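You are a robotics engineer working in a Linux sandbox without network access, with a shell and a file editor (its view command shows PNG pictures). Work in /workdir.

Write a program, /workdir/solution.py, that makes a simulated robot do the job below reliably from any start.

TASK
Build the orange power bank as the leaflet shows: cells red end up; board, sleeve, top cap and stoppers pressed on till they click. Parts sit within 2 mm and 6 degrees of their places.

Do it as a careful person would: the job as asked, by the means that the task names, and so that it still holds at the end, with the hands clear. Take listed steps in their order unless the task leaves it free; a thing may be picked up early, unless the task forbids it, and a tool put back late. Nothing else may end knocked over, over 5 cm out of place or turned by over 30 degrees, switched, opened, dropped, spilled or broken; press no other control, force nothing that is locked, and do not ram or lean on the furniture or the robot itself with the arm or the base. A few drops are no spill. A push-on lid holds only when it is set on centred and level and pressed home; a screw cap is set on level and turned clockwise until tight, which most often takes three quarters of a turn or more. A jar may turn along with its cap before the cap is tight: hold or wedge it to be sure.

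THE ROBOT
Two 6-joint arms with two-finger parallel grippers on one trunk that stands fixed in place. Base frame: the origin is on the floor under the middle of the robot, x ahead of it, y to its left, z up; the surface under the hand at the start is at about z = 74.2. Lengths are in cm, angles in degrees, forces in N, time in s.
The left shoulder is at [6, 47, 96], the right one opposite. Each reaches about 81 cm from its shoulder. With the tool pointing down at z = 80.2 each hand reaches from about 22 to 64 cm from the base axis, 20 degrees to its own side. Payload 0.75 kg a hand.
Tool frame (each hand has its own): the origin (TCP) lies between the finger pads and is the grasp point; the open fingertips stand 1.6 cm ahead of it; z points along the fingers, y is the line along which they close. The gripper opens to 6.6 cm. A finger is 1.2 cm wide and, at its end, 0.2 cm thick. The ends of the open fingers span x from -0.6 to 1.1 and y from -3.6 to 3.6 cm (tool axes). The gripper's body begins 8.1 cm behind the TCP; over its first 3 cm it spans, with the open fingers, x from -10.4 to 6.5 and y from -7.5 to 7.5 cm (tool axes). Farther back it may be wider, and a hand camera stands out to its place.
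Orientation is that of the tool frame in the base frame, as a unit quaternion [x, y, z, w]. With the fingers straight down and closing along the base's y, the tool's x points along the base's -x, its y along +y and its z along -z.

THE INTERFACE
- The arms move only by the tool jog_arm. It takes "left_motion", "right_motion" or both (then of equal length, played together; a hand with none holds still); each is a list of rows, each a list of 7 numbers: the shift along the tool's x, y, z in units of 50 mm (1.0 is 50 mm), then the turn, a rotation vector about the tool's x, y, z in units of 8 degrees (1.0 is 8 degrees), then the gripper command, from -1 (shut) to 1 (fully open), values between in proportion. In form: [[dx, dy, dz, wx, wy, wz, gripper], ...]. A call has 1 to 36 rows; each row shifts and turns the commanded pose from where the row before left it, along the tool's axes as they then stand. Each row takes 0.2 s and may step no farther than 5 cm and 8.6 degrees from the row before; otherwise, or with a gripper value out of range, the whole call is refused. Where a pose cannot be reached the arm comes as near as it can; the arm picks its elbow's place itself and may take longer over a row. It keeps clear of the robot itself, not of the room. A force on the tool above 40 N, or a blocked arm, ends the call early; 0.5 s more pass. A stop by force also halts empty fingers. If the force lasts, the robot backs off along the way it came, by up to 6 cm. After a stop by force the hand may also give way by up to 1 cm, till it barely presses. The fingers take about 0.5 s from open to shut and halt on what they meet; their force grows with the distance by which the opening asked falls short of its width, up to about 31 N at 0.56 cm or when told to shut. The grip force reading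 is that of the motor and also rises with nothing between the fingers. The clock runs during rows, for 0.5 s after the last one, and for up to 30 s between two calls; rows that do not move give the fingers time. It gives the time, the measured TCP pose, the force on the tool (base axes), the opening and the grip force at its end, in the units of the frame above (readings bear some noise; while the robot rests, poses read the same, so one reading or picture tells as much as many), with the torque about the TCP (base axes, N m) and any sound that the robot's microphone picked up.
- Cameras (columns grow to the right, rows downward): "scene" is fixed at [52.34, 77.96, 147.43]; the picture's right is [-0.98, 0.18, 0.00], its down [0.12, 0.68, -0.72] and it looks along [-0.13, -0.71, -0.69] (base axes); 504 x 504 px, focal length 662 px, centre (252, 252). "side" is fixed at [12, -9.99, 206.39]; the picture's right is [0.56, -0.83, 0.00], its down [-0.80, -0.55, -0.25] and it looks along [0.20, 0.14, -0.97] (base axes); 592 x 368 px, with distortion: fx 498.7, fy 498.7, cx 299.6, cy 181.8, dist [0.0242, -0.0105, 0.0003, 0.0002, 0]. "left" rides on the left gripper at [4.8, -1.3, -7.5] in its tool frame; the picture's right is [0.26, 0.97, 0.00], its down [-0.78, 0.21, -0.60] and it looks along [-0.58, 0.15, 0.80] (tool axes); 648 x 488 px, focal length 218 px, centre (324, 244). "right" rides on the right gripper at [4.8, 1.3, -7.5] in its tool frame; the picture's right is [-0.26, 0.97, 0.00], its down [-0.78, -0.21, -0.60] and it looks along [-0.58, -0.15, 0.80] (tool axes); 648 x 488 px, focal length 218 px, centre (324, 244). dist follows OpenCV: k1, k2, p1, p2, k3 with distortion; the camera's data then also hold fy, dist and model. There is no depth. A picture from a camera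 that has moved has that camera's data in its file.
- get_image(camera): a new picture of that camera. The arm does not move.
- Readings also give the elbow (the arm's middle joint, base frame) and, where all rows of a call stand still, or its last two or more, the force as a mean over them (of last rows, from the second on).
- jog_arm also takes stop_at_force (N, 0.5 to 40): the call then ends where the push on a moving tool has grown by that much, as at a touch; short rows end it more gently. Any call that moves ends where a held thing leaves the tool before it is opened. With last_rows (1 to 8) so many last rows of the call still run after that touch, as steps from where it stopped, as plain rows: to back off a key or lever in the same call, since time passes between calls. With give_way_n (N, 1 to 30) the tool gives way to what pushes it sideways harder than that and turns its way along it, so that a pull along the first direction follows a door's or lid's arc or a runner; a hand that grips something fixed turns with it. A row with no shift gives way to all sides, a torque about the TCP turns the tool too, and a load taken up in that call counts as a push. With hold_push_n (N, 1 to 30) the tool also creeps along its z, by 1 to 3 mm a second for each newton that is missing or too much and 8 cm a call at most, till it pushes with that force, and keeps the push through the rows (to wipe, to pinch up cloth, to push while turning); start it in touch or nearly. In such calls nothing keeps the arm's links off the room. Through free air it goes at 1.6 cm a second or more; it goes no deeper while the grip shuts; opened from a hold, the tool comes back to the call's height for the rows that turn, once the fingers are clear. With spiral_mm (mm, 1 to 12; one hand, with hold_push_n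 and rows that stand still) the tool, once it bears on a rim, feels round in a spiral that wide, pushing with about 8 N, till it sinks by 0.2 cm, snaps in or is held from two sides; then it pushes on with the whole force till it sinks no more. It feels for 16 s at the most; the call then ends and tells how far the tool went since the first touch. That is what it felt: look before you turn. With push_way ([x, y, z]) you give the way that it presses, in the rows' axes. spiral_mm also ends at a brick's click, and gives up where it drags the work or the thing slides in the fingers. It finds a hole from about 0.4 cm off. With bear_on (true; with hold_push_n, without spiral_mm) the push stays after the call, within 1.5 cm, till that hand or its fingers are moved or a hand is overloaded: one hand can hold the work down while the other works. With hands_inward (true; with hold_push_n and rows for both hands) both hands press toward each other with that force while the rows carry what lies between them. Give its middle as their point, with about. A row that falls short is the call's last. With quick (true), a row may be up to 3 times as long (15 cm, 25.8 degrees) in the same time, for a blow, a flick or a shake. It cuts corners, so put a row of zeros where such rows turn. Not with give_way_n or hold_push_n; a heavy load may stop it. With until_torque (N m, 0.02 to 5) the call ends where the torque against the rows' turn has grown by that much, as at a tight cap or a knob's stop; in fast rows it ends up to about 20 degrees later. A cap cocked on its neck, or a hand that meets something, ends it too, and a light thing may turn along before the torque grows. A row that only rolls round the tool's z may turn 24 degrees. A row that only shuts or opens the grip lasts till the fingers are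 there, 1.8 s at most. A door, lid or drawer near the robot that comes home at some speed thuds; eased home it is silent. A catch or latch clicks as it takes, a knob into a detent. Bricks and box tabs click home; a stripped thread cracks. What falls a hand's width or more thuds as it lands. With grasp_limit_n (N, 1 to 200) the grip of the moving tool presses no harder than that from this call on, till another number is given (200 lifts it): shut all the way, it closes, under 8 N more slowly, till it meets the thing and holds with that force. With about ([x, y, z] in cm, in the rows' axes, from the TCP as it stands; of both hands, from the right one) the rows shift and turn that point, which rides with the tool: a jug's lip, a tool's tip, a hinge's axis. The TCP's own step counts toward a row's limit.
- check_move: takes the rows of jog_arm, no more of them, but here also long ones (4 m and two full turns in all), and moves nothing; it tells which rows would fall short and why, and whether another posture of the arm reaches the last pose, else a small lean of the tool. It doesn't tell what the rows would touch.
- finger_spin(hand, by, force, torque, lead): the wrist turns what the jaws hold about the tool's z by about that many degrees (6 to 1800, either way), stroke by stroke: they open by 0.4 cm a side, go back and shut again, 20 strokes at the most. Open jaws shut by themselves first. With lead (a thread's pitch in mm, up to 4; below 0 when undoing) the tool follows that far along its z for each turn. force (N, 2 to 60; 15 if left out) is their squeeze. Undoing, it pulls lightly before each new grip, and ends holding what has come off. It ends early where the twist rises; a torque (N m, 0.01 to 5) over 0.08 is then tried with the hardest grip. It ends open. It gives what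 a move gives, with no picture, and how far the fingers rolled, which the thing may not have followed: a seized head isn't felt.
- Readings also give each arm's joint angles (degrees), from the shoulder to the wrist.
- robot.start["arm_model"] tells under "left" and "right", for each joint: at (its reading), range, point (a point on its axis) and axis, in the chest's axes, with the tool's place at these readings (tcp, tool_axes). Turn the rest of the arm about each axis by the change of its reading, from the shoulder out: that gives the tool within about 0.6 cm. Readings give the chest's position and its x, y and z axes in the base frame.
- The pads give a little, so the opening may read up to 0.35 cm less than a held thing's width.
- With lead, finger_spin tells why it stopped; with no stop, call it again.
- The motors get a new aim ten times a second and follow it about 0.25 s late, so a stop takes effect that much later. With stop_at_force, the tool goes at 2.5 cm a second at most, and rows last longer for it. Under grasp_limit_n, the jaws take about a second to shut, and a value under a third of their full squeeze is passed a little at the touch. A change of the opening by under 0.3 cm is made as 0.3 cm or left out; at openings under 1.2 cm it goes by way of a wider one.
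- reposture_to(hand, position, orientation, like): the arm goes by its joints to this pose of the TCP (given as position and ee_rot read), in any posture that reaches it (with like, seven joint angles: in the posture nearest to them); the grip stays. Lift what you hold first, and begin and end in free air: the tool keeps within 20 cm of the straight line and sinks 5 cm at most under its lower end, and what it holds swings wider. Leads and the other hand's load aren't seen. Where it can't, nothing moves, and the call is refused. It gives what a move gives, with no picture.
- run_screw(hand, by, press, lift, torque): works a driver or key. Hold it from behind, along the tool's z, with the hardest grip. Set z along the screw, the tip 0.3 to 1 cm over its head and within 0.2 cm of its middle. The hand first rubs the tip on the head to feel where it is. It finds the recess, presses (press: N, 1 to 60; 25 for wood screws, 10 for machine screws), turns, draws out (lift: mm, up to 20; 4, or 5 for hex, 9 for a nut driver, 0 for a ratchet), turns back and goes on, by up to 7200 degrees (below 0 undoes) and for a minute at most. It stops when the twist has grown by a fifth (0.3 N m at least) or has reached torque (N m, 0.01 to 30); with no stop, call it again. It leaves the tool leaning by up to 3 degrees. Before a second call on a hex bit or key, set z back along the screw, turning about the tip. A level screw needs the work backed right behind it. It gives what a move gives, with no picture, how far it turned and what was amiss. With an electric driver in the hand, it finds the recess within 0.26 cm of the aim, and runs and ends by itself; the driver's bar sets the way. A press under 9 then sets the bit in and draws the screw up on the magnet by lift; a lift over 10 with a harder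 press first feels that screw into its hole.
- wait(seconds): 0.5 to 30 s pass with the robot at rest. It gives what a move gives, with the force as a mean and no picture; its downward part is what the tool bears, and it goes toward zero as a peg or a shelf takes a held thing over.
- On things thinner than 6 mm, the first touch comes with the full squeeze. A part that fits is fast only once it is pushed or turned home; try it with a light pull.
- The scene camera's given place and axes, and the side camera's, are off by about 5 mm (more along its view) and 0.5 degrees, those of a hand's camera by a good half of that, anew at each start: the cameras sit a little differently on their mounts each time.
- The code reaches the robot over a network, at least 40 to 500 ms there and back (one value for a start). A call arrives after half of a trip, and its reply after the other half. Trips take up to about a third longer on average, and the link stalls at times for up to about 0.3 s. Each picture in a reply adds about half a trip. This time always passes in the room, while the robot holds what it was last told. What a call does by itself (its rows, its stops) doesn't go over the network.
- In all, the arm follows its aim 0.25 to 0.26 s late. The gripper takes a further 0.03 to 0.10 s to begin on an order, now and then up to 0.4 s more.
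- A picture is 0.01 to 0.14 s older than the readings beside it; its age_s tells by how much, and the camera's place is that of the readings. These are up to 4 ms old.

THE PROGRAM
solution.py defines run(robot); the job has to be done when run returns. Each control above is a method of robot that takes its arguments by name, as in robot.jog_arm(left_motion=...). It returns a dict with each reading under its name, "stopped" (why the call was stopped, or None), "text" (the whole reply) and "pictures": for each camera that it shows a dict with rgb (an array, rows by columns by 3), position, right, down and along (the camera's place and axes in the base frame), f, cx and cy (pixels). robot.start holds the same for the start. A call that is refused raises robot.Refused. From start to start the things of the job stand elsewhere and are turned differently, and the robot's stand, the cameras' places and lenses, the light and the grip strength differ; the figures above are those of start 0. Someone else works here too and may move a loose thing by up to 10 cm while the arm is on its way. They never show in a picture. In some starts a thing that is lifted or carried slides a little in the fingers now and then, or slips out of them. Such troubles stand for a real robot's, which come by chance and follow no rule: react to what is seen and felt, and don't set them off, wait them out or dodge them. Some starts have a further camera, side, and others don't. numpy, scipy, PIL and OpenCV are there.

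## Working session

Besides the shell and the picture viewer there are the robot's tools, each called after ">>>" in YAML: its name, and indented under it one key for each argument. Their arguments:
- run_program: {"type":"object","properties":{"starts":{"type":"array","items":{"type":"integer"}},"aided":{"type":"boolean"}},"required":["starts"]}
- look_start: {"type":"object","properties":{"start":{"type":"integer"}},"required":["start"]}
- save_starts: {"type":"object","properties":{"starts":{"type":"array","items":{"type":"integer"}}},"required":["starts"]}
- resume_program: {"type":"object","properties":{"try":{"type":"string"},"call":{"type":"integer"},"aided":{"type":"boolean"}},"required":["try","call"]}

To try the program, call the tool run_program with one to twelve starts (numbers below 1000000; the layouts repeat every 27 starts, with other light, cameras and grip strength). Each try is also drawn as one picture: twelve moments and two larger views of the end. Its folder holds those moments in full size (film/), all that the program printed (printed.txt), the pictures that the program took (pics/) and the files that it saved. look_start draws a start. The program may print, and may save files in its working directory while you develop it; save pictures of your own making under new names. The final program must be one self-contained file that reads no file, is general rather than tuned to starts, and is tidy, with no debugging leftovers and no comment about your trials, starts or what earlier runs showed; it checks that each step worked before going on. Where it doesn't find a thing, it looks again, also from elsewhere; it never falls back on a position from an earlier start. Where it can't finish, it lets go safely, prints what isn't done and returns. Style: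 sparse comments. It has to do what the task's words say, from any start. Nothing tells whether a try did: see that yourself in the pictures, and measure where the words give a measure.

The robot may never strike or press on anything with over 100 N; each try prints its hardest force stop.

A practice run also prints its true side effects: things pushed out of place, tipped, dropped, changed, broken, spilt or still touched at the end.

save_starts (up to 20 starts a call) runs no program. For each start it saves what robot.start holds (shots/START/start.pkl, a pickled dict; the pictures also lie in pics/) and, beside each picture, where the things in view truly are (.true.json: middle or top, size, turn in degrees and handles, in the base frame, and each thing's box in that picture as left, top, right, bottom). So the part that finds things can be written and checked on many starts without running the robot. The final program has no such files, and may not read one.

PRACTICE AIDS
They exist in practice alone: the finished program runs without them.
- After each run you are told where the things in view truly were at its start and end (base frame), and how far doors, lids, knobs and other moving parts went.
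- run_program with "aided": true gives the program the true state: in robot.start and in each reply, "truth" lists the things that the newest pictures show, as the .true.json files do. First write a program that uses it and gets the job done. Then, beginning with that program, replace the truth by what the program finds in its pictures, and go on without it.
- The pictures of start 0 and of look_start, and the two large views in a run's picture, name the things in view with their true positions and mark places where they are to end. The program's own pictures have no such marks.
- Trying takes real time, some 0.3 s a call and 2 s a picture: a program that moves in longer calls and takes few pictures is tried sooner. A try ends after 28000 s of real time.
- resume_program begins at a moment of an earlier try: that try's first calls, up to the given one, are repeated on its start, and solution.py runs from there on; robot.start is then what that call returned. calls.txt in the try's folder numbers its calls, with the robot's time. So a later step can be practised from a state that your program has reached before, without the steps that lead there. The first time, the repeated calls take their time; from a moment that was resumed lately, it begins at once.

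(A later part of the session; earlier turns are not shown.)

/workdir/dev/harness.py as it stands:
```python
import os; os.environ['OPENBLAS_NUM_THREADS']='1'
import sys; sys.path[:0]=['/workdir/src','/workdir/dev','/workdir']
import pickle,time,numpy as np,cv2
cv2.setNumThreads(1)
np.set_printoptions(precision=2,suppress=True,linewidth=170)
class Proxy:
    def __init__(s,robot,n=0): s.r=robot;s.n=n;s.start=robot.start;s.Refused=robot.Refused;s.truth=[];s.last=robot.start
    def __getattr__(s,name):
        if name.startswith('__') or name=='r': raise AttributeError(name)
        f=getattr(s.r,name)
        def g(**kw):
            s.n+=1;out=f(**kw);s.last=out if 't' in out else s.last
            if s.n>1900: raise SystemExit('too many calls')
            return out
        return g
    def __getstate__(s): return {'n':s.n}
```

```bash
cd /workdir && ls runs/033_start146 | grep -v -E "^dbg|^view" ; sed -n 1,8p runs/033_start146/calls.txt | cut -c1-200; W=170 ./lg 033_start146 "== cell 5 4.6" 60 | grep -v hint; grep -rn "joints allow" runs/*/printed.txt runs/*/log.txt 2>/dev/null | head -3 | cut -c1-400
```

```text
calls.txt
film
film.png
log.txt
pics
printed.txt
solution.py
table.pkl
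1 3.4 s jog_arm
2 4.2 s reposture_to
3 6.4 s jog_arm
4 6.5 s get_image
5 8.3 s jog_arm
6 8.3 s get_image
7 10.5 s jog_arm
8 10.6 s get_image
== cell 5 4.6 [60.7  30.12 74.2 ] lean 12 1.8 0.0
  see cell #55 [-0.05  0.03  0.01] [ 0.2  0.1 -0. ] 0.72 103
  grip [ 0.04  0.01 -0.07] [ 0.13  0.26 -0.18] 1.68 28.8
  held cell #56 [-0.04  0.03 -0.1 ] [ 0.3  0.3 -0.1] 0.79 75
  held cell #57 [ 0.03 -0.01  0.04] [-0.5 -0.1 -0. ] 0.34 76
!!  cell 5 the cell is not seen in the fingers
   at call 188
  held cell #58 [ 0.03 -0.01  0.04] [-0.4 -0.1 -0. ] 0.33 76
  put (array([45.05, 18.95, 74.2 ]), array([0., 0., 1.]))
  held cell #63 [-0.01 -0.01  0.01] [-0.2  0.  -0. ] 0.75 75
  see cell #64 [0.01 0.01 0.01] [ 0.1  0.1 -0. ] 0.76 101
== cell 5 4.5 [45.07 18.98 74.21] lean 6 1.8 0.0
  see cell #65 [ 0.   -0.04  0.01] [-0.  0. -0.] 0.68 94
  grip [ 0.02 -0.01  0.04] [0.02 0.25 0.27] 1.68 29.2
  held cell #66 [-0.    0.01 -0.09] [ 0.3 -0.1 -0. ] 0.67 71
  held cell #67 [-0.03  0.01  0.04] [ 0.   0.1 -0. ] 0.96 71
  stack stack #67 [-0.01 -0.05  0.02] [-0.  -0.  -0.5] 0.59 448
  above [-0.01 -0.05 -0.07]
  enter [0.06 0.1  0.03] [-5.6  1.9  1. ]
  lower [0.06 0.11 1.17] [-0.4 -0.7  3.7]
  held cell #68 [-0.06  0.05  0.05] [ 0.8  0.7 -0. ] 0.78 53
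  seen [-0.04  0.2   1.22  0.97  1.13  0.26]
  stack stack #69 [0.02 0.04 0.02] [ 0.  -0.   0.6] 0.60 384
  placed cell #69 [-0.14  0.12  0.5 ] [0.8 0.9 0.2] 0.75 73
   push 5 [ 1.1 -0.1 18.3] [ 0.05  0.06 -0.01] 0.55 False
  pushed 0.26 [-2.8  0.4 -0.9] False
  stack stack #70 [ 0.02 -0.01  0.02] [-0.   0.  -0.2] 0.63 386
  placed cell #70 [ 0.18 -0.    0.  ] [-0.3 -1.4  0. ] 0.61 70
#### done 6 call 241 t 512.9
== cell 6 5.8 [64.34 24.45 74.19] lean 18 1.8 0.0
  see cell #71 [-0.02  0.03  0.02] [0.2 0.2 0. ] 0.74 109
  grip [ 0.42 -0.21  0.5 ] [-0.34  0.61 -0.01] 3.8 0.0
!!  cell 6 the fingers missed the cell
   at call 252
== cell 6 6.9 [64.37 24.49 74.15] lean 24 1.8 0.0
  see cell #76 [-0.01  0.01  0.02] [ 0.1  0.3 -0. ] 0.69 112
  grip [ 0.08 -0.11  0.14] [0.08 0.   0.39] 1.7 28.7
  held cell #77 [-0.08  0.02 -0.06] [ 0.   1.5 -0. ] 0.73 83
  held cell #78 [-0.01  0.   -0.01] [-0.   0.3  0. ] 0.88 83
  stack stack #78 [ 0.07 -0.02  0.03] [ 0.  -0.  -0.2] 0.57 486
runs/004_start0/printed.txt:24:left joints allow a turn about the tool's z of: [210.0, -130.0]
runs/009_start0/printed.txt:51:left joints allow a turn about the tool's z of: [220.0, -130.0]
runs/009_start0/printed.txt:87:left joints allow a turn about the tool's z of: [220.0, -130.0]
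```

```bash
cd /workdir && cat runs/032_start139/solution.py | tail -50; cat runs/032_start139/printed.txt | cut -c1-200 | head -60; sed -n 225,256p runs/033_start146/calls.txt; grep -c reposture runs/033*/calls.txt
```

```text
import sys; sys.path.insert(0,'/workdir/dev')
from harness import *
from c_arm import *
def run(robot):
    A=Arm(robot,'left')
    home=shift(42,25,92)@DOWN
    def probe(tag):
        out=[]
        for P in (raised(home,3),home,shift(-2,2,-3)@home,home):
            A.send(A.ik(P)[None],rest=2);out.append(gap(A.aim,A.fk(A.q)))
        print(tag,np.round(np.r_[out[1][:3],out[1][3:]/DEG],2),np.round(np.r_[out[3][:3],out[3][3:]/DEG],2))
    def sync(P):
        q=A.ik(P)/DEG
        r=robot.reposture_to(hand='left',position=pos(P).tolist(),orientation=Rotation.from_matrix(P[:3,:3]).as_quat().tolist(),like=[float(v) for v in np.insert(q,2,0)])
        t=A.q;A.note(r);A.aim=P
        print('sync',r['t'],r['stopped'],[l for l in r['text'].splitlines() if not l.startswith(('left_','right_','chest'))],np.round(gap(P,A.fk(A.q))[:3],2),(A.q-t)/DEG)
    probe('est');probe('est')
    sync(home);probe('synced')
    sync(home);probe('synced')
    for k in range(3):
        A.send(A.ik(raised(home,4))[None],rest=1)
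        ok=A.send(A.ik(raised(home,-np.arange(-3,3,.45))),rest=1,stop_at_force=0.5)
        print('stopped',not ok,pos(A.fk(A.q)))
        probe('after stop')
        if k: sync(home);probe('synced')
    sync(raised(home,-.3));probe('synced')
est [ 0.22 -0.05  0.43 -0.06 -0.1  -0.09] [-0.13  0.26  0.04  0.2   0.3  -0.09]
est [ 0.13  0.09  0.28 -0.07 -0.11 -0.09] [-0.2   0.21 -0.03  0.2   0.3  -0.2 ]
sync 11.2 None ['t: 11.2'] [-0.16  0.11 -0.32] [-0.01  0.46 -0.08  0.22 -0.19  0.11]
synced [-0.13  0.11 -0.24 -0.01  0.32  0.01] [-0.35  0.3  -0.7   0.31  0.8  -0.06]
sync 17.2 None ['t: 17.2'] [-0.35  0.3  -0.68] [-0.    0.01 -0.07 -0.    0.1  -0.  ]
synced [ 0.    0.08 -0.2   0.01  0.32 -0.02] [-0.53  0.37 -0.48  0.3   0.78 -0.09]
stopped True [41.71 25.2  94.61]
after stop [ 0.05  0.05  0.49 -0.33 -0.38 -0.11] [-0.17  0.18  0.17 -0.1  -0.01 -0.11]
stopped True [42.01 25.1  94.99]
after stop [ 0.18 -0.15  0.74 -0.74 -0.96  0.11] [-0.29  0.33  0.18 -0.48 -0.47  0.07]
sync 37.9 None ['t: 37.9'] [-0.34  0.27 -0.6 ] [ 0.14  1.39 -0.49 -0.11  0.51  0.26]
synced [-0.07  0.11 -0.15  0.11  0.18  0.12] [-0.55  0.2  -0.77  0.48  0.78 -0.02]
stopped True [41.7  25.03 94.32]
after stop [ 0.17 -0.    0.51 -0.5  -0.79 -0.14] [-0.04  0.27  0.26 -0.31 -0.35 -0.11]
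sync 51.1 None ['t: 51.1'] [-0.2   0.22 -0.44] [ 0.22  1.   -0.08 -0.11  0.21  0.29]
synced [-0.02  0.09 -0.28  0.23  0.35 -0.1 ] [-0.42  0.21 -0.76  0.52  0.86 -0.23]
sync 57.1 None ['t: 57.1'] [-0.44  0.22 -0.54] [-0.    0.11  0.01 -0.01  0.01  0.  ]
synced [-0.04 -0.   -0.14  0.24  0.35 -0.23] [-0.51  0.34 -0.51  0.52  0.84 -0.13]
225 495.1 s get_image
226 496.3 s jog_arm
227 497.7 s jog_arm
228 499.3 s jog_arm
229 499.3 s get_image
230 500.8 s jog_arm
231 502.6 s jog_arm
232 503.6 s jog_arm
233 504.6 s jog_arm
234 505.5 s jog_arm
235 506.5 s jog_arm
236 508.2 s jog_arm
237 509.2 s jog_arm
238 509.9 s jog_arm
239 511.5 s jog_arm
240 512.9 s jog_arm
241 512.9 s get_image
242 516.9 s jog_arm
243 517.0 s get_image
244 518.6 s jog_arm
245 519.6 s jog_arm
246 520.5 s jog_arm
247 521.7 s jog_arm
248 522.7 s jog_arm
249 523.6 s jog_arm
250 524.6 s jog_arm
251 525.6 s jog_arm
252 527.5 s jog_arm
253 529.1 s jog_arm
254 530.3 s jog_arm
255 536.1 s jog_arm
256 536.1 s get_image
runs/033_start144/calls.txt:7
runs/033_start145/calls.txt:3
runs/033_start146/calls.txt:2
runs/033_start147/calls.txt:4
runs/033_start148/calls.txt:3
runs/033_start149/calls.txt:2
```

```bash
cd /workdir && grep -rhE "force on the tool changed" runs/*/printed.txt runs/*/log.txt 2>/dev/null | sed -E 's/[0-9.]+/N/g' | sort | uniq -c | sort -rn | head -5 | cut -c1-400; grep -rhE "TEXT" runs/02[5-9]*/log.txt runs/03*/log.txt | sed -E 's/[-0-9.]+/N/g' | sort | uniq -c | sort -rn | head -20 | cut -c1-330
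```

```text
      1 stopN t N aim [N N N] at [N N N] lag [-N  N -N -N -N -N] F [N, -N, N] stopped in row N (left hand): the force on the tool changed by as much as was asked; the commanded pose now lies on the row's line, as far along as the tool got
      1 stopN t N aim [N N N] at [N N N] lag [-N  N -N  N -N -N] F [-N, N, N] stopped in row N (left hand): the force on the tool changed by as much as was asked; the commanded pose now lies on the row's line, as far along as the tool got
      1   lower [-N  N   N ] [-N  N  N] stopped in row N (left hand): the force on the tool changed by as much as was asked; the commanded pose now lies on the row's line, as far along as the tool got
      1   down [ N -N  N] [-N  N -N] stopped in row N (left hand): the force on the tool changed by as much as was asked; the commanded pose now lies on the row's line, as far along as the tool got
    100    TEXT heard: snap
     14    TEXT the left forearm leant on something, up to N N
     12    TEXT stopped in row N (left hand): the held thing left the tool; the commanded pose is now the measured one
      3    TEXT left hand out of reach, approached as far as the arm can: row N (row N: joint N at its end (N is at the shoulder); short by N cm and N degrees)
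      3    TEXT heard: thud
      3    TEXT heard: pop
      2    TEXT left hand out of reach, approached as far as the arm can: row N (row N: the arm would meet the robot's body; short by N cm and N degrees)
      2    TEXT heard: thud | stopped in row N (left hand): the held thing left the tool; the commanded pose is now the measured one
      1    TEXT stopped in row N (right hand): the held thing left the tool; the commanded pose is now the measured one
      1    TEXT stopped in row N (left hand): the force on the tool passed its limit at N N (the readings are from after the stop); the commanded pose is now the measured one
      1    TEXT left hand out of reach, approached as far as the arm can: row N (row N: joint N at its end (N is at the shoulder); short by N cm and N degrees) | stopped in row N (left hand): the force on the tool passed its limit at N N (the readings are from after the stop); the commanded pose is now the mea
      1    TEXT heard: thud, thud
      1    TEXT heard: snap, pop
```

```bash
cd /workdir && cat > solution.py <<'E'
def run(robot):
    print(robot.start["stopped"]); print(robot.start["text"])
E
```

```text
(no output)
```

>>> resume_program:
  try: "033_start146"
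  call: 236
  aided: true

```text
start 146: the program ran to its end; ended at 508 s after 0 calls; force stops 0; side effects: bk cell2 is still touched; picture: runs/034_start146/film.png
truly, at the start (base frame, cm): cell carrier middle [55.5, 18.1, 75.4], turned -15.0 degrees; lithium cell middle [58.3, 46.4, 77.4], turned 176.0 degrees; lithium cell middle [63.2, 22.9, 77.4], turned -109.0 degrees; lithium cell middle [59.7, 28.6, 77.4], turned 40.0 degrees; lithium cell middle [41.3, 44.3, 77.4], turned -51.0 degrees; lithium cell middle [31.4, 25.7, 77.4], turned 143.0 degrees; lithium cell middle [35.8, 18.4, 77.4], turned 22.0 degrees; contact frame middle [40.2, 25.8, 74.8], turned -53.0 degrees; charger board middle [33.1, 8.9, 75.0], turned 81.0 degrees; case sleeve middle [55.0, 0.0, 76.8], turned -5.0 degrees; top cap middle [30.5, 18.9, 74.7], turned 90.0 degrees; dust stopper middle [38.7, 14.8, 74.8], turned 87.0 degrees; dust stopper middle [42.4, 12.7, 74.8], turned 3.0 degrees; upper cover middle [33.5, -9.0, 74.7], turned -90.0 degrees; lower cover middle [33.5, -19.0, 74.7], turned -90.0 degrees; back shell middle [50.5, -9.5, 75.1], turned -90.0 degrees
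truly, at the end (base frame, cm): cell carrier middle [38.6, 35.9, 75.4], turned -2.0 degrees; lithium cell middle [38.7, 37.0, 77.9], turned -101.0 degrees; lithium cell middle [63.2, 22.9, 77.4], turned -109.0 degrees; lithium cell middle [40.9, 36.9, 77.9], turned 31.0 degrees; lithium cell middle [40.7, 34.7, 77.9], turned -44.0 degrees; lithium cell middle [36.3, 34.9, 77.9], turned 171.0 degrees; lithium cell middle [38.5, 34.8, 77.9], turned 49.0 degrees; contact frame middle [40.2, 25.8, 74.8], turned -53.0 degrees; charger board middle [33.1, 8.9, 75.0], turned 81.0 degrees; case sleeve middle [55.0, 0.0, 76.8], turned -5.0 degrees; top cap middle [30.5, 18.9, 74.7], turned 90.0 degrees; dust stopper middle [38.7, 14.8, 74.8], turned 87.0 degrees; dust stopper middle [41.9, 7.8, 74.8], turned 7.0 degrees; leaflet middle [77.3, 31.1, 87.3], turned -92.0 degrees; speaker box middle [33.5, -32.0, 75.2], turned -90.0 degrees; camera window middle [33.0, -26.0, 75.1], turned -90.0 degrees
None
t: 508.2
left_position: [41.35, 36.73, 82.9]
left_ee_rot: [0.373, 0.927, -0.033, -0.001]
left_force: [-1.4, 0.9, 9.4]
left_ft_torque: [0.16, 0.24, -0.02]
left_opening: 0.0
left_gripper_force: 20.4
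left_joint angles: [14.2, 17.4, 0.0, 114.5, 4.9, 48.9, -32.9]
left_elbow: [20.19, 43.4, 122.79]
right_position: [21.63, -35.4, 110.06]
right_ee_rot: [0.002, 1.0, 0.008, 0.006]
right_force: [-0.2, 0.3, 0.3]
right_ft_torque: [0.0, -0.02, -0.01]
right_opening: 6.59
right_gripper_force: 0.0
right_joint angles: [36.3, -31.2, 0.0, 111.0, 0.3, 99.1, 36.5]
right_elbow: [-2.39, -53.21, 124.7]
left joints allow a turn about the tool's z of: [140.0, -200.0]
chest position: [-0.02, -0.01, 95.98]
chest axes: [[1.0, 0.0, 0.0002], [0.0, 1.0, 0.0001], [-0.0002, -0.0001, 1.0]]
```

```bash
cd /workdir; W=150 ./lg 033_start147 "== stopper 1 3.7" 125 | grep -v hint
```

```text
== stopper 1 3.7 [44.96  2.07 74.15] lean 6 1.8 0.0
  see stopper #91 [ 0.   -0.   -0.01] [-0.  -0.5  0.2] 0.87 60
  grip [-0.06  0.03 -0.06] [-0.09  0.31 -0.13] 1.6 33.4
  held stopper #92 [0.03 0.02 0.  ] [ 0.1 -0.4  0.1] 0.70 36
  stack stack #92 [-0.02 -0.01  0.01] [0.  0.  0.1] 0.59 93
  above [ 0.04 -0.04 -0.07]
  enter [ 0.09 -0.05  0.22] [-6.8  3.6  5.8]
  lower [ 0.36 -0.05  0.25] [ 1.2  0.6 14.3]
  held stopper #93 [-0.04 -0.    0.05] [-0.1  6.   0.1] 0.96 27
  seen [ 0.25 -0.06  0.3   0.06  5.84 -0.02]
   push 6 [-0.4 -0.1 17.6] [-0.15 -0.01 -0.04] 0.56 False
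   push 12 [-3.   1.  23.6] [-0.13 -0.   -0.07] 0.53 False
   push 16 [-0.8  1.9 27.3] [-0.11 -0.   -0.09] 0.52 False
  stack stack #94 [ 0.13 -0.05  0.02] [ 0.   0.  -0.2] 0.59 134
  placed stopper #96 [ 0.06 -0.06  0.25] [ 0.7 -1.8 -1.7] 0.86 167
   push 6 [ 2.4 -0.4 17.2] [ 0.07  0.03 -0.1 ] 0.65 False
   push 12 [-0.4 -0.7 22.6] [ 0.08  0.03 -0.12] 0.63 False
   push 17 [-1.4  0.8 24.6] [ 0.06  0.04 -0.13] 0.61 False
   TEXT heard: snap, pop
   push 21 [ 0.7 -0.5 31.4] [-0.01  0.07 -0.18] 0.57 False
   TEXT heard: snap
  pushed 0.37 [ 1.9 -0.3  2. ] True
  stack stack #97 [ 0.02 -0.05  0.02] [ 0.  0. -0.] 0.71 121
  placed stopper #97 [ 0.02 -0.02  0.  ] [-0.  -0.  -1.2] 0.72 54
#### done 12 call 510 t 837.1
== stopper 2 17.0 [38.44 -4.39 74.47] lean 54 1.8 2.0
  see stopper #98 [ 0.01 -0.07  0.  ] [ 0.  -0.  -1.9] 0.77 65
  grip [0.11 0.08 0.04] [ 0.19  0.13 -0.3 ] 1.6 33.1
  held stopper #99 [ 0.01 -0.    0.01] [0.2 0.4 0.3] 0.98 32
  stack stack #99 [-0.1  -0.01  0.01] [ 0.   0.  -0.2] 0.74 75
  above [ 0.02 -0.07  0.03]
  enter [ 0.1  -0.07  0.37] [-8.5  4.7  9.8]
  lower [-0.11  0.09  0.35] [-9.4  4.7 14.3]
  held stopper #100 [ 0.06 -0.    0.08] [-0.   0.3 -0.1] 0.94 25
  seen [ 0.16 -0.09  0.43 -0.26  0.61 -0.32]
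  held stopper #101 [-0.01  0.    0.  ] [ 0. -0.  0.] 0.98 34
  stack stack #101 [0.09 0.01 0.02] [-0.   0.   0.4] 0.61 119
  above [ 0.02 -0.02 -0.05]
  enter [ 0.01 -0.05  0.44] [-7.2  3.   9.7]
  held stopper #102 [-0.    0.   -0.01] [ 0.  -0.1  0.1] 0.98 34
  stack stack #102 [0.01 0.   0.02] [-0.   0.   0.1] 0.72 101
  above [-0.03  0.01 -0.04]
  enter [-0.05 -0.02  0.46] [-10.    4.2   8.9]
  held stopper #103 [-0.01  0.   -0.01] [0.  0.5 0. ] 0.98 34
  stack stack #103 [0.01 0.02 0.01] [-0.  -0.   0.1] 0.90 97
  above [0.01 0.08 0.02]
  enter [ 0.1  -0.02  0.44] [-8.2  4.6 10.9]
  held stopper #104 [ 0.    0.   -0.01] [-0.  -0.5 -0.1] 0.98 34
  stack stack #104 [ 0.02 -0.06  0.02] [-0.   0.  -0.1] 0.61 122
  above [-0.06 -0.01  0.07]
  enter [-0.04 -0.1   0.46] [-9.   4.3 10.5]
  held stopper #105 [-0.01  0.   -0.01] [0.  0.4 0. ] 0.97 34
  stack stack #105 [0.01 0.09 0.01] [-0.  -0.   0.4] 0.86 92
  above [0.05 0.05 0.01]
  enter [ 0.02 -0.02  0.41] [-9.   4.6  9.8]
!!  stopper 2 the stopper does not go in
   at call 584
  held stopper #106 [ 0.07 -0.01  0.05] [-0.3 -2.6 -0.3] 0.72 34
  put (array([44.58, 15.21, 74.7 ]), array([-1.,  0.,  0.]))
  held stopper #111 [-0.01 -0.   -0.04] [-0.8  2.2  0.1] 0.85 33
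  see stopper #112 [ 0.01  0.01 -0.  ] [ 0.1 -0.   0.8] 0.65 63
== stopper 2 13.8 [44.71 14.97 74.7 ] lean 42 1.8 2.0
  see stopper #113 [ 0.08 -0.06  0.02] [ 0.1 -0.4 -0.5] 0.89 62
  grip [ 0.01 -0.11  0.07] [-0.15  0.13 -0.21] 1.6 32.6
  held stopper #114 [0.05 0.   0.06] [-0.  -3.1 -0.3] 0.97 23
  stack stack #114 [-0.02 -0.12  0.01] [-0.   0.  -0.4] 0.64 92
  above [ 0.02 -0.05  0.01]
  enter [ 0.04 -0.08  0.44] [-7.4  4.4 11.1]
  held stopper #115 [0.01 0.   0.03] [ 0.  -0.2 -0.1] 0.99 26
  stack stack #115 [ 0.04 -0.03  0.03] [-0.  0.  0.] 0.62 132
  above [-0.02  0.01  0.02]
  enter [0.04 0.   0.49] [-7.8  4.5  9.7]
  held stopper #116 [0.   0.   0.01] [ 0.   0.  -0.1] 0.98 26
  stack stack #116 [0.02 0.01 0.02] [-0.   0.   0.2] 0.63 127
  above [-0.01  0.02 -0.02]
  enter [-0.01  0.01  0.49] [-8.2  4.7 10.9]
  held stopper #117 [-0.  0.  0.] [ 0.   0.1 -0. ] 0.99 26
  stack stack #117 [0.01 0.01 0.02] [-0.   0.  -0.1] 0.66 127
  above [ 0.02  0.01 -0.06]
  enter [ 0.02 -0.03  0.58] [-8.3  3.6 12.1]
  held stopper #118 [0. 0. 0.] [ 0.1 -0.3  0. ] 0.99 26
  stack stack #118 [ 0.   -0.01  0.02] [-0.   0.   0.2] 0.64 112
  above [ 0.03 -0.03 -0.07]
  enter [ 0.02 -0.08  0.51] [-6.7  3.2 11. ]
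  held stopper #119 [-0.  0.  0.] [0.1 0.1 0. ] 0.99 26
  stack stack #119 [-0.   -0.03  0.02] [-0.  0.  0.] 0.65 112
  above [-0.07 -0.01  0.02]
  enter [-0.05 -0.07  0.62] [-8.6  3.4 12.4]
!!  stopper 2 the stopper does not go in
   at call 663
  held stopper #120 [0.06 0.   0.1 ] [-0.  -1.  -0.2] 0.89 26
  put (array([44.58, 15.21, 74.7 ]), array([-1.,  0.,  0.]))
  held stopper #125 [-0.05 -0.01  0.04] [-1.3  3.4  0. ] 0.70 26
  see stopper #126 [0.13 0.04 0.01] [ 0.  -0.3  0.5] 0.78 62
== stopper 2 13.7 [44.71 15.35 74.72] lean 42 1.8 2.0
  see stopper #127 [-0.    0.04  0.01] [ 0.1 -0.1  1.7] 0.87 49
  grip [-0.01 -0.18  0.07] [-0.35  0.28 -0.05] 1.6 33.2
  held stopper #128 [0.08 0.   0.02] [-0.  -3.8 -0.3] 0.97 25
  stack stack #128 [0.01 0.01 0.01] [-0.  -0.  -0.1] 0.81 75
  above [ 0.05 -0.02 -0.06]
  enter [ 0.19 -0.15  0.51] [-9.8  4.6 10.2]
  held stopper #129 [0.01 0.   0.02] [-0.  -0.5 -0.2] 0.99 26
  stack stack #129 [ 0.02 -0.03  0.02] [-0.   0.   0.3] 0.64 124
  above [-0.    0.05  0.06]
  enter [ 0.13 -0.04  0.4 ] [-8.3  4.6  6.8]
  held stopper #130 [0.   0.   0.01] [ 0. -0. -0.] 0.99 26
  stack stack #130 [ 0.   -0.02  0.02] [-0.   0.   0.1] 0.63 125
  above [-0.08  0.02  0.01]
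  enter [-0.07  0.01  0.4 ] [-8.6  4.   8.8]
  held stopper #131 [0.   0.   0.01] [ 0.   0.1 -0. ] 0.99 26
  stack stack #131 [0.02 0.02 0.02] [-0.  0.  0.] 0.63 128
  above [-0.01 -0.02 -0.06]
  enter [ 0.04 -0.04  0.61] [-9.4  3.9 12.4]
  held stopper #132 [-0.  0. -0.] [ 0.   0.2 -0.1] 0.99 26
  stack stack #132 [ 0.02 -0.04  0.02] [-0.   0.   0.1] 0.67 119
  above [-0.05 -0.1  -0.03]
  enter [-0.07 -0.07  0.6 ] [-6.4  2.2 10.5]
  held stopper #133 [0.   0.   0.01] [ 0.  -0.1 -0.1] 0.99 26
  stack stack #133 [0.04 0.04 0.02] [-0.  0.  0.] 0.65 127
  above [ 0.03 -0.04 -0.08]
  enter [0.11 0.04 0.42] [-9.2  4.2  6.5]
!!  stopper 2 the stopper does not go in
   at call 750
  held stopper #134 [-0.01 -0.    0.04] [-0.   3.1  0.1] 0.72 26
  put (array([44.54, 15.2 , 74.67]), array([-0.94,  0.  ,  0.34]))
```

```bash
cd /workdir && cat src/d_shapes.py | sed -n 95,269p; ls runs/033_start147/dbg* | tail -75 | tr '\n' ' '; cat dev/vw.py
```

```text
    def body(self):
        """Points all through it, counted from its middle."""
        points = grid(*(np.linspace(-half, half, int(half / 0.6) + 3) for half in self.size / 2 - 0.02)) + self.middle
        inside = np.min([solid.distance(points) for solid in self.solids], 0) < 0.1
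        return points[inside] - self.middle

    def edge(self, places, along, left, right, outer, crease):
        new = np.stack(np.broadcast_arrays(places, along, left, right), -2).reshape(-1, 4, 3)
        self.samples = np.concatenate([self.samples, new])
        self.cues = np.concatenate([self.cues, np.tile([NONE, outer, crease], (len(new), 1))])

    def ring(self, length, width, radius, z, face, outer=NONE, crease=NONE, at=(0, 0)):
        points, out = outline(length, width, radius, min(self.step, (length + width) / 6))
        along = np.cross(UP, out) * norm(points - np.roll(points, 1, 0)).mean()
        way, left, right = {"top": (1, UP, out), "foot": (1, out, -UP), "mark": (1, UP, UP),
                            "under": (-1, -UP, -UP), "band": (1, out, out),
                            "inner top": (1, -out, UP), "inner foot": (1, -UP, -out)}[face]
        self.edge(points + [*at, z], way * along, left, right, outer, crease)

    def block(self, length, width, radius, bottom, top, cue, crease=NONE, at=(0, 0), foot=True, solid=True):
        self.ring(length, width, radius, top, "top", cue, crease, at)
        if foot:
            self.ring(length, width, radius, bottom, "foot", cue, NONE, at)
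        if top - bottom > 0.6 and cue != NONE:
            a = (np.arange(24) + 0.5) * np.pi / 12
            before, out, after = (np.c_[np.cos(b), np.sin(b), 0 * b] for b in (a - np.pi / 24, a, a + np.pi / 24))
            side = np.sign(out) * [length / 2 - radius, width / 2 - radius, 0] + radius * out + [*at, 0]
            count = int((top - bottom) / self.step)
            z = bottom + (np.arange(count) + 0.5) / count * (top - bottom)
            self.edge(side + z[:, None, None] * UP, UP * (top - bottom) / count, before, after, cue, NONE)
        if solid:
            self.solids.append(prism(length, width, bottom, top, radius, at))

    def box(self, length, width, bottom, top):
        """The lower and the upright edges of a sharp block that may be seen from any side."""
        self.ring(length, width, 0, bottom, "foot", ANY, ANY)
        count = int((top - bottom) / self.step)
        z = bottom + (np.arange(count) + 0.5) / count * (top - bottom)
        for before, after in itertools.pairwise(turn(2, np.arange(5) * np.pi / 2)[:, :3, 0]):
            corner = (before + after) * [length / 2, width / 2, 0]
            self.edge(corner + z[:, None] * UP, UP * (top - bottom) / count, before, after, ANY, ANY)


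HOLES = [(x, y) for y in (1.1, -1.1) for x in (-2.2, 0, 2.2)]
PORTS = [(-2.0, 0), (2.0, 0)]

CARRIER = Shape("carrier", (7.4, 5.2, 2.4), "dark")
CARRIER.block(7.4, 5.2, 0.5, 0, 0.4, DARK)
CARRIER.block(6.9, 4.7, 0.3, 0.4, 2.4, DARK, foot=False)
for hole in HOLES:
    CARRIER.ring(1.84, 1.84, 0.92, 2.4, "mark", crease=DARK, at=hole)

CELL = Shape("cell", (1.8, 1.8, 6.5), "green", 0.25)
CELL.block(1.8, 1.8, 0.9, 0.28, 6.43, GREEN, solid=False)
CELL.solids.append(prism(1.8, 1.8, 0, 6.5, 0.9))
CELL.ring(1.48, 1.48, 0.74, 6.5, "mark", crease=PALE)
CELL.ring(1.82, 1.82, 0.91, 5.8, "band", crease=RED)
CELL.ring(1.82, 1.82, 0.91, 6.3, "band", crease=GREEN)

FRAME = Shape("frame", (6.9, 4.7, 1.2), None)
FRAME.ring(6.9, 4.7, 0.3, 0.82, "top", ANY, LIGHT)
FRAME.ring(6.9, 4.7, 0.3, 0, "foot", DARK)
FRAME.solids.append(prism(6.9, 4.7, 0, 0.8, 0.3))
for end in (-1, 1):
    FRAME.ring(5.6, 0.6, 0, 0.82, "mark", crease=DARK, at=(0, 1.9 * end))
    FRAME.block(0.4, 2.4, 0, 0.8, 1.05, ANY, ANY, (2.45 * end, 0), foot=False)
    FRAME.block(0.2, 1.7, 0, 0.8, 1.2, ANY, ANY, (3.0 * end, 0), foot=False)

BOARD = Shape("board", (5.6, 3.0, 1.6), "blue", 0.25)
BOARD.block(5.6, 3.0, 0.15, 0, 0.16, BLUE)
BOARD.block(1.2, 1.2, 0, 0.16, 0.6, NONE, foot=False)
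for port in PORTS:
    BOARD.ring(0.7, 1.45, 0, 1.6, "mark", crease=LIGHT, at=port)
    BOARD.ring(0.42, 1.16, 0, 1.6, "mark", crease=DARK, at=port)
    BOARD.solids.append(prism(0.7, 1.45, 0.16, 1.6, at=port))

SLEEVE = Shape("sleeve", (7.4, 5.2, 8.7), "orange", 0.45)
SLEEVE.block(7.4, 5.2, 0.5, 0, 8.7, ORANGE, solid=False)
SLEEVE.ring(7.04, 4.84, 0.32, 8.7, "inner top", ANY)
SLEEVE.ring(7.04, 4.84, 0.32, 0, "inner foot", ANY)
for end in (-1, 1):
    SLEEVE.solids += [prism(0.18, 4.8, 0, 8.7, at=(3.61 * end, 0)), prism(7.0, 0.18, 0, 8.7, at=(0, 2.51 * end))]

CAP = Shape("cap", (7.4, 5.2, 1.0), "dark")
CAP.block(7.4, 5.2, 0.5, 0.45, 1.0, DARK)
CAP.solids.append(prism(6.9, 4.7, 0, 0.5, 0.3))
CAP.ring(1.0, 1.0, 0.5, 1.05, "mark", crease=LIGHT)
for port in PORTS:
    CAP.ring(0.55, 1.28, 0, 1.0, "mark", crease=DARK, at=port)

STOPPER = Shape("stopper", (1.0, 1.8, 1.2), None, 0.15)
STOPPER.ring(0.92, 1.74, 0.1, 1.2, "top", ANY, ANY)
STOPPER.box(0.92, 1.74, 0.54, 1.2)
STOPPER.ring(0.45, 1.2, 0, 0.5, "foot", NONE, ANY)
STOPPER.box(0.45, 1.2, 0, 0.5)
STOPPER.solids += [prism(1.0, 1.8, 0.5, 1.2, 0.1), prism(0.45, 1.2, 0, 0.5)]

# Per step: the part, its seat on the carrier, how far above the seat it first has to fit,
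# how far above it clears the stack, and whether it clicks.
Step = collections.namedtuple("Step", "name shape seat entry above clicks")
STEPS = ([Step("carrier", CARRIER, np.eye(4), 0, 0, False)]
         + [Step(f"cell {k + 1}", CELL, shift(*HOLES[hole], 0.48), 1.92, 1.92, False)
            for k, hole in enumerate((1, 0, 2, 4, 3, 5))]
         + [Step("contact frame", FRAME, shift(z=6.5), 0.5, 0.5, False),
            Step("board", BOARD, shift(z=7.5), 0.25, 0.25, True),
            Step("sleeve", SLEEVE, shift(z=0.5), 6.85, 8.7, True),
            Step("top cap", CAP, shift(z=8.7), 0.45, 0.45, True)]
         + [Step(f"stopper {k + 1}", STOPPER, shift(*port, 9.2), 0.5, 0.5, True) for k, port in enumerate(PORTS)])


class Part:
    def __init__(self, shape, pose):
        self.shape, self.pose = shape, pose
        self.seat = self.lost_at = None
        self.checked = False
        self.moves, self.dead_ends = 0, []

    @property
    def middle(self):
        return self.pose @ shift(*self.shape.middle)

    @property
    def solids(self):
        return [solid.moved(self.pose) for solid in self.shape.solids]

    @property
    def hull(self):
        return Solid(self.middle, self.shape.size / 2)


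def solids_of(parts, *but):
    return [solid for part in parts if part not in but for solid in part.solids]


def resting(shape, pose, floor=MAT_Z):
    """The pose into which the part falls on a level floor."""
    R = pose[:3, :3]
    face = (np.abs(R[2]) / shape.size).argmax()
    up = R[:, face] * np.sign(R[2, face])
    if shape is CELL and face < 2:
        up = unit(UP - R[:, 2] * R[2, 2])
    corner = -np.sign(R[2]) * shape.size / 2
    R = Rotation.from_rotvec(unit(np.cross(up, UP)) * np.arccos(min(up[2], 1))).as_matrix() @ R
    middle = apply(pose, shape.middle + corner)[0] - R @ corner
    return make_pose([*middle[:2], floor + shape.size[face] / 2], R) @ shift(*-shape.middle)


def lying(shape, lie, place, yaw, floor=MAT_Z):
    height = np.abs(lie[2, :3]) @ shape.size
    return placed(*place, floor + height / 2, yaw) @ lie @ shift(*-shape.middle)


def nudged(pose, centre, move):
    return shift(*centre + move[:3]) @ twist(np.r_[0, 0, 0, move[3:]]) @ shift(*-centre) @ pose


def variants(shape, pose, yaws, tilts=(0,)):
    """The pose turned about the part's middle, and tipped either way, by these degrees."""
    centre = apply(pose, shape.middle)[0]
    tips = [a * axis for a in tilts for axis in (pose[:3, 0], pose[:3, 1])[:1 + (a != 0)]]
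    return [nudged(nudged(pose, centre, np.r_[0, 0, 0, tip * DEG]), centre, np.r_[0, 0, 0, 0, 0, yaw * DEG])
            for yaw in yaws for tip in tips]


def merged(parts):
    """Parts that are built in as one shape, in the carrier's frame."""
    whole = Shape("stack", (7.4, 5.2, 7.0), None)
    for part in parts:
        samples = part.shape.samples @ part.seat[:3, :3].T
        samples[:, 0] += pos(part.seat)
        whole.samples = np.concatenate([whole.samples, samples])
        whole.cues = np.concatenate([whole.cues, part.shape.cues])
        whole.solids += [solid.moved(part.seat) for solid in part.shape.solids]
    return whole
runs/033_start147/dbg_119_stack.jpg runs/033_start147/dbg_120_held.jpg runs/033_start147/dbg_125_held.jpg runs/033_start147/dbg_126_see.jpg runs/033_start147/dbg_127_see.jpg runs/033_start147/dbg_128_held.jpg runs/033_start147/dbg_128_stack.jpg runs/033_start147/dbg_129_held.jpg runs/033_start147/dbg_129_stack.jpg runs/033_start147/dbg_130_held.jpg runs/033_start147/dbg_130_stack.jpg runs/033_start147/dbg_131_held.jpg runs/033_start147/dbg_131_stack.jpg runs/033_start147/dbg_132_held.jpg runs/033_start147/dbg_132_stack.jpg runs/033_start147/dbg_133_held.jpg runs/033_start147/dbg_133_stack.jpg runs/033_start147/dbg_134_held.jpg runs/033_start147/dbg_139_held.jpg runs/033_start147/dbg_140_held.jpg runs/033_start147/dbg_141_see.jpg runs/033_start147/dbg_142_see.jpg runs/033_start147/dbg_143_held.jpg runs/033_start147/dbg_143_stack.jpg runs/033_start147/dbg_144_held.jpg runs/033_start147/dbg_144_stack.jpg runs/033_start147/dbg_145_held.jpg runs/033_start147/dbg_145_stack.jpg runs/033_start147/dbg_146_held.jpg runs/033_start147/dbg_147_held.jpg runs/033_start147/dbg_147_stack.jpg runs/033_start147/dbg_148_held.jpg runs/033_start147/dbg_148_stack.jpg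 runs/033_start147/dbg_149_held.jpg runs/033_start147/dbg_149_stack.jpg runs/033_start147/dbg_150_held.jpg runs/033_start147/dbg_155_held.jpg runs/033_start147/dbg_156_see.jpg runs/033_start147/dbg_157_see.jpg runs/033_start147/dbg_158_held.jpg runs/033_start147/dbg_158_stack.jpg runs/033_start147/dbg_159_held.jpg runs/033_start147/dbg_159_stack.jpg runs/033_start147/dbg_160_held.jpg runs/033_start147/dbg_160_stack.jpg runs/033_start147/dbg_161_held.jpg runs/033_start147/dbg_161_stack.jpg runs/033_start147/dbg_162_held.jpg runs/033_start147/dbg_162_stack.jpg runs/033_start147/dbg_163_held.jpg runs/033_start147/dbg_163_stack.jpg runs/033_start147/dbg_164_held.jpg runs/033_start147/dbg_169_held.jpg runs/033_start147/dbg_170_see.jpg runs/033_start147/dbg_171_see.jpg runs/033_start147/dbg_172_held.jpg runs/033_start147/dbg_173_held.jpg runs/033_start147/dbg_178_held.jpg runs/033_start147/dbg_179_see.jpg runs/033_start147/dbg_180_see.jpg runs/033_start147/dbg_181_held.jpg runs/033_start147/dbg_181_stack.jpg runs/033_start147/dbg_182_held.jpg runs/033_start147/dbg_182_stack.jpg runs/033_start147/dbg_183_held.jpg runs/033_start147/dbg_183_stack.jpg runs/033_start147/dbg_184_held.jpg runs/033_start147/dbg_184_stack.jpg runs/033_start147/dbg_185_held.jpg runs/033_start147/dbg_185_stack.jpg runs/033_start147/dbg_186_held.jpg runs/033_start147/dbg_191_held.jpg runs/033_start147/dbg_192_see.jpg runs/033_start147/dbg_193_see.jpg runs/033_start147/dbg_194_held.jpg # usage: vw.py run out cols scale items...   (item: N = raw view, Ntag = dbg picture)
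import sys,glob,pickle,cv2,numpy as np
sys.path.insert(0,'/workdir')
from mont import mont
run=glob.glob('/workdir/runs/'+sys.argv[1]+'*')[0];ims=[]
for it in sys.argv[5:]:
    if it.isdigit():
        im=cv2.imdecode(pickle.load(open(f'{run}/view{int(it):03d}.pkl','rb'))['png'],1)[...,::-1].copy()
    else:
        n=''.join(c for c in it if c.isdigit());tag=it[len(n):]
        im=cv2.imread(sorted(glob.glob(f'{run}/dbg_{int(n):03d}_{tag}*'))[0])
    cv2.putText(im,it,(3,18),0,.7,(0,255,255),2);ims.append(im)
mont(ims,'/workdir/v/'+sys.argv[2]+'.png',int(sys.argv[3]),float(sys.argv[4]))
```

View /workdir/runs/033_start147/film.png

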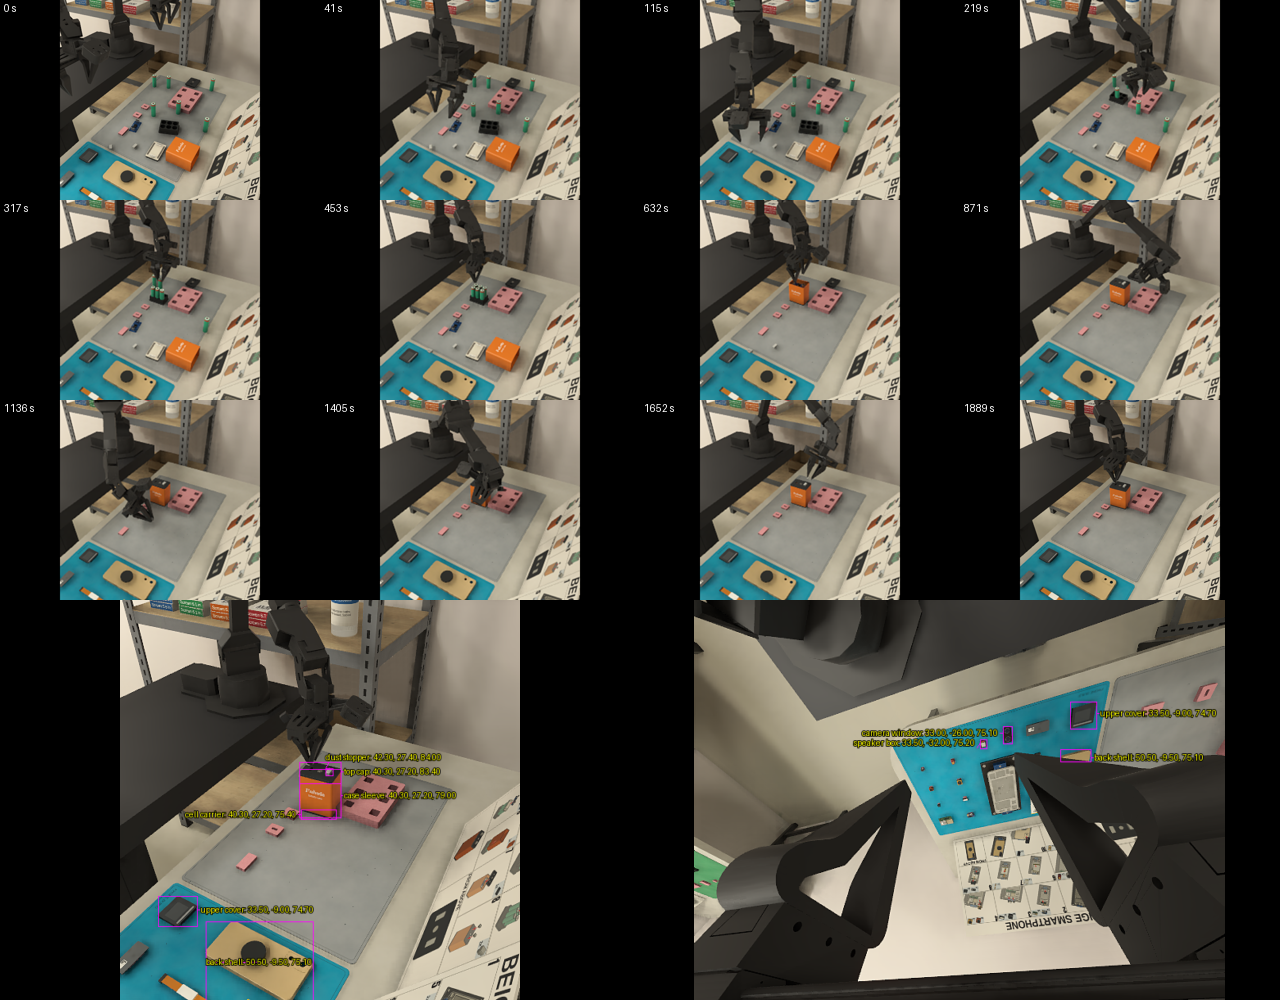

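```bash
cd /workdir && python dev/vw.py 033_start147 a 4 0.8 97stack 97placed 98see 99stack 100held 103stack 143stack 145held 148stack 158stack 181stack 185stack; W=150 ./lg 033_start147 "== stopper 2 2.4 .44" 135 | grep -v hint | grep -vE "^  held.*(0\.9|1\.0)[0-9]* "
```

```text
== stopper 2 2.4 [44.8  15.57 74.2 ] lean 0 1.0 0.0
  see stopper #142 [-0.02  0.15 -0.  ] [ 0.2 -0.1  0.6] 0.62 55
  grip [0.04 0.02 0.05] [-0.1  0.1 -0.2] 1.02 33.1
  held stopper #143 [0.01 0.06 0.05] [ 1.3 -0.1 -0.1] 0.62 22
  stack stack #143 [ 0.06 -0.06  0.01] [0.  0.  1.1] 0.63 106
  above [ 0.05 -0.01 -0.01]
  enter [ 0.18 -0.16  0.57] [-8.8  5.6 13.9]
  held stopper #144 [0.02 0.05 0.04] [3.5 0.1 0. ] 0.61 26
  stack stack #144 [ 0.07 -0.04  0.02] [-0.  -0.  -0.8] 0.50 124
  above [-0.06  0.01 -0.  ]
  enter [ 0.09 -0.21  0.61] [-10.8   7.3  16.5]
  held stopper #145 [ 0.12 -0.15 -0.29] [ 0.7 -0.6 -0.1] 0.61 39
  stack stack #145 [ 0.08 -0.05  0.01] [0.  0.  1.3] 0.60 114
  above [-0.02 -0.07  0.01]
  enter [-0.05 -0.05  0.3 ] [-10.2   5.    9.6]
  lower [ 0.   -0.25  0.27] [-1.   0.1 15. ]
  held stopper #146 [0.16 0.26 0.48] [0.2 0.8 0.3] 0.75 49
  seen [0.17 0.02 0.75 0.12 1.52 0.18]
  stack stack #147 [ 0.11 -0.04  0.01] [ 0.  -0.   0.2] 0.62 118
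  above [ 0.06 -0.03  0.03]
  enter [ 0.24 -0.17  0.73] [-11.4   6.1  17.9]
  held stopper #148 [ 0.   -0.03 -0.03] [-0.1  0.5 -0.1] 0.70 49
  stack stack #148 [ 0.02 -0.07  0.02] [ 0.   0.  -1.3] 0.50 144
  above [0.11 0.04 0.  ]
  enter [ 0.35 -0.09  0.68] [-11.9   7.   18.1]
  held stopper #149 [ 0.   -0.03 -0.04] [-0.4  0.4 -0. ] 0.69 49
  stack stack #149 [ 0.11 -0.06  0.02] [0.  0.  0.2] 0.55 135
  above [ 0.03 -0.04  0.  ]
  enter [ 0.11 -0.18  0.63] [-11.4   6.9  17.6]
!!  stopper 2 the stopper does not go in
   at call 837
  held stopper #150 [ 0.    0.   -0.02] [-0.1  0.4  0.2] 0.72 49
  put (array([30.5 , 12.05, 74.2 ]), array([0., 0., 1.]))
  held stopper #155 [ 0.01 -0.    0.04] [ 0.1 -0.2  0.2] 0.72 49
  see stopper #156 [0.11 0.08 0.  ] [ 0.1  0.1 -2.1] 0.65 52
== stopper 2 2.4 [30.49 12.25 74.2 ] lean 0 1.8 0.0
  see stopper #157 [ 0.16  0.07 -0.01] [ 0.1 -0.   2.9] 0.66 49
  grip [ 0.01  0.01 -0.07] [ 0.08  0.23 -0.51] 1.6 32.8
  held stopper #158 [-0.05  0.   -0.05] [ 0.2 -3.7 -0.2] 0.75 24
  stack stack #158 [0.08 0.03 0.01] [0.  0.  0.8] 0.68 84
  above [0.06 0.06 0.03]
  enter [0.13 0.02 0.55] [-8.9  5.5 12.8]
  held stopper #159 [0.05 0.   0.05] [ 0.3 -7.3 -0. ] 0.78 26
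  stack stack #159 [-0.02 -0.05  0.01] [ 0.   0.  -0.6] 0.61 101
  above [-0.07  0.02  0.04]
  enter [ 0.02 -0.07  0.67] [-9.2  4.6 14.6]
  stack stack #160 [ 0.06 -0.03  0.01] [0.  0.  0.3] 0.70 80
  above [ 0.06 -0.02  0.05]
  enter [ 0.15 -0.11  0.71] [-9.6  4.8 15.8]
  stack stack #161 [-0.04 -0.02  0.02] [-0.   0.   0.1] 0.49 130
  above [ 0.05 -0.03  0.  ]
  enter [ 0.1  -0.15  0.64] [-10.    5.8  15.7]
  stack stack #162 [ 0.07 -0.06  0.01] [-0.   0.   0.1] 0.51 125
  above [ 0.01 -0.    0.03]
  enter [ 0.08 -0.1   0.61] [-8.3  3.4 10.2]
  stack stack #163 [-0.   -0.    0.02] [-0.   0.   0.1] 0.51 132
  above [ 0.08  0.   -0.03]
  enter [ 0.09 -0.03  0.57] [-8.8  5.9 12.9]
!!  stopper 2 the stopper does not go in
   at call 936
  put (array([30.5 , 12.05, 74.2 ]), array([0., 0., 1.]))
  see stopper #170 [-0.38  0.    0.  ] [ 0.   0.1 -1.4] 0.72 51
== stopper 2 2.4 [29.93 12.19 74.2 ] lean 0 1.8 0.0
  see stopper #171 [ 0.31 -0.04 -0.01] [ 0.  -0.  -8.1] 0.58 54
  grip [-0.02  0.09 -0.04] [-0.56  0.07 -0.33] 1.66 33.3
  held stopper #172 [-0.01 -0.01 -0.  ] [-0.3  1.2  0.5] 0.38 36
!!  stopper 2 the stopper is not seen in the fingers
   at call 970
  held stopper #173 [ 0.   -0.01  0.  ] [-0.4  0.4  0.6] 0.39 36
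  put (array([30.5 , 12.05, 74.2 ]), array([0., 0., 1.]))
  held stopper #178 [-0.    0.08 -0.09] [3.8 0.2 0.4] 0.54 38
  see stopper #179 [-0.01  0.02  0.  ] [0.3 0.  5. ] 0.58 54
== stopper 2 2.3 [30.31 12.32 74.2 ] lean 0 1.8 0.0
  see stopper #180 [ 0.   -0.04 -0.  ] [0.2 0.  1.9] 0.56 50
  grip [-0.05 -0.07 -0.01] [ 0.28  0.28 -0.32] 1.6 32.9
  held stopper #181 [-0.81 -0.12  0.8 ] [-0.2  3.1  0.1] 0.69 44
  stack stack #181 [ 0.1  -0.01  0.01] [-0.   0.1  0.7] 0.68 95
  above [ 0.32 -0.16  0.45]
  enter [ 0.41 -0.22  1.  ] [-12.1   7.1  22.3]
  stack stack #182 [ 0.31 -0.36  0.01] [-0.   0.   0.8] 0.70 90
  above [ 0.31 -0.12  0.76]
  enter [ 0.44 -0.28  1.49] [-19.9  11.5  32.7]
  held stopper #183 [-0.02 -0.02  0.16] [ 0.1 -0.4 -0.1] 0.83 29
  stack stack #183 [-0.03 -0.13  0.02] [0.  0.  0.3] 0.62 100
  above [ 0.55 -0.3   0.9 ]
  enter [ 0.52 -0.32  1.63] [-9.8  3.4 27.5]
  held stopper #184 [-0. -0.  0.] [ 0.1 -0.7 -0. ] 0.87 29
  stack stack #184 [ 0.01 -0.25  0.02] [0.  0.  0.2] 0.66 99
  above [ 0.42 -0.28  0.93]
  enter [ 0.48 -0.33  1.66] [-15.3   6.9  30.6]
  held stopper #185 [ 0. -0.  0.] [ 0.  -0.1  0. ] 0.86 29
  stack stack #185 [ 0.03 -0.26  0.02] [0.  0.  1.1] 0.64 99
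  above [ 0.3  -0.19  0.95]
   TEXT stopped in row 2 (left hand): the force on the tool passed its limit at 40 N (the readings are from after the stop)
!!  stopper 2 the hand met something
   at call 1128
  put False
  put False
  put False
  put False
  put (array([30.5 ,  9.05, 75.2 ]), array([0., 0., 1.]))
  held stopper #191 [ 0.02 -0.04 -0.08] [0.1 0.1 0.2] 0.85 30
  see stopper #192 [ 0.51 -0.55 -0.01] [-0.  -0.1 -4.5] 0.53 56
== stopper 2 2.3 [30.93  8.39 74.19] lean 0 1.8 0.0
  see stopper #193 [ 0.03 -0.05 -0.01] [-0.1 -0.1  5.3] 0.55 49
  grip [ 0.08 -0.01 -0.05] [0.09 0.1  0.67] 1.6 32.8
  held stopper #194 [-0.03 -0.   -0.13] [ 0.4 -1.3 -0.4] 0.44 32
!!  stopper 2 the stopper is not seen in the fingers
   at call 1158
```

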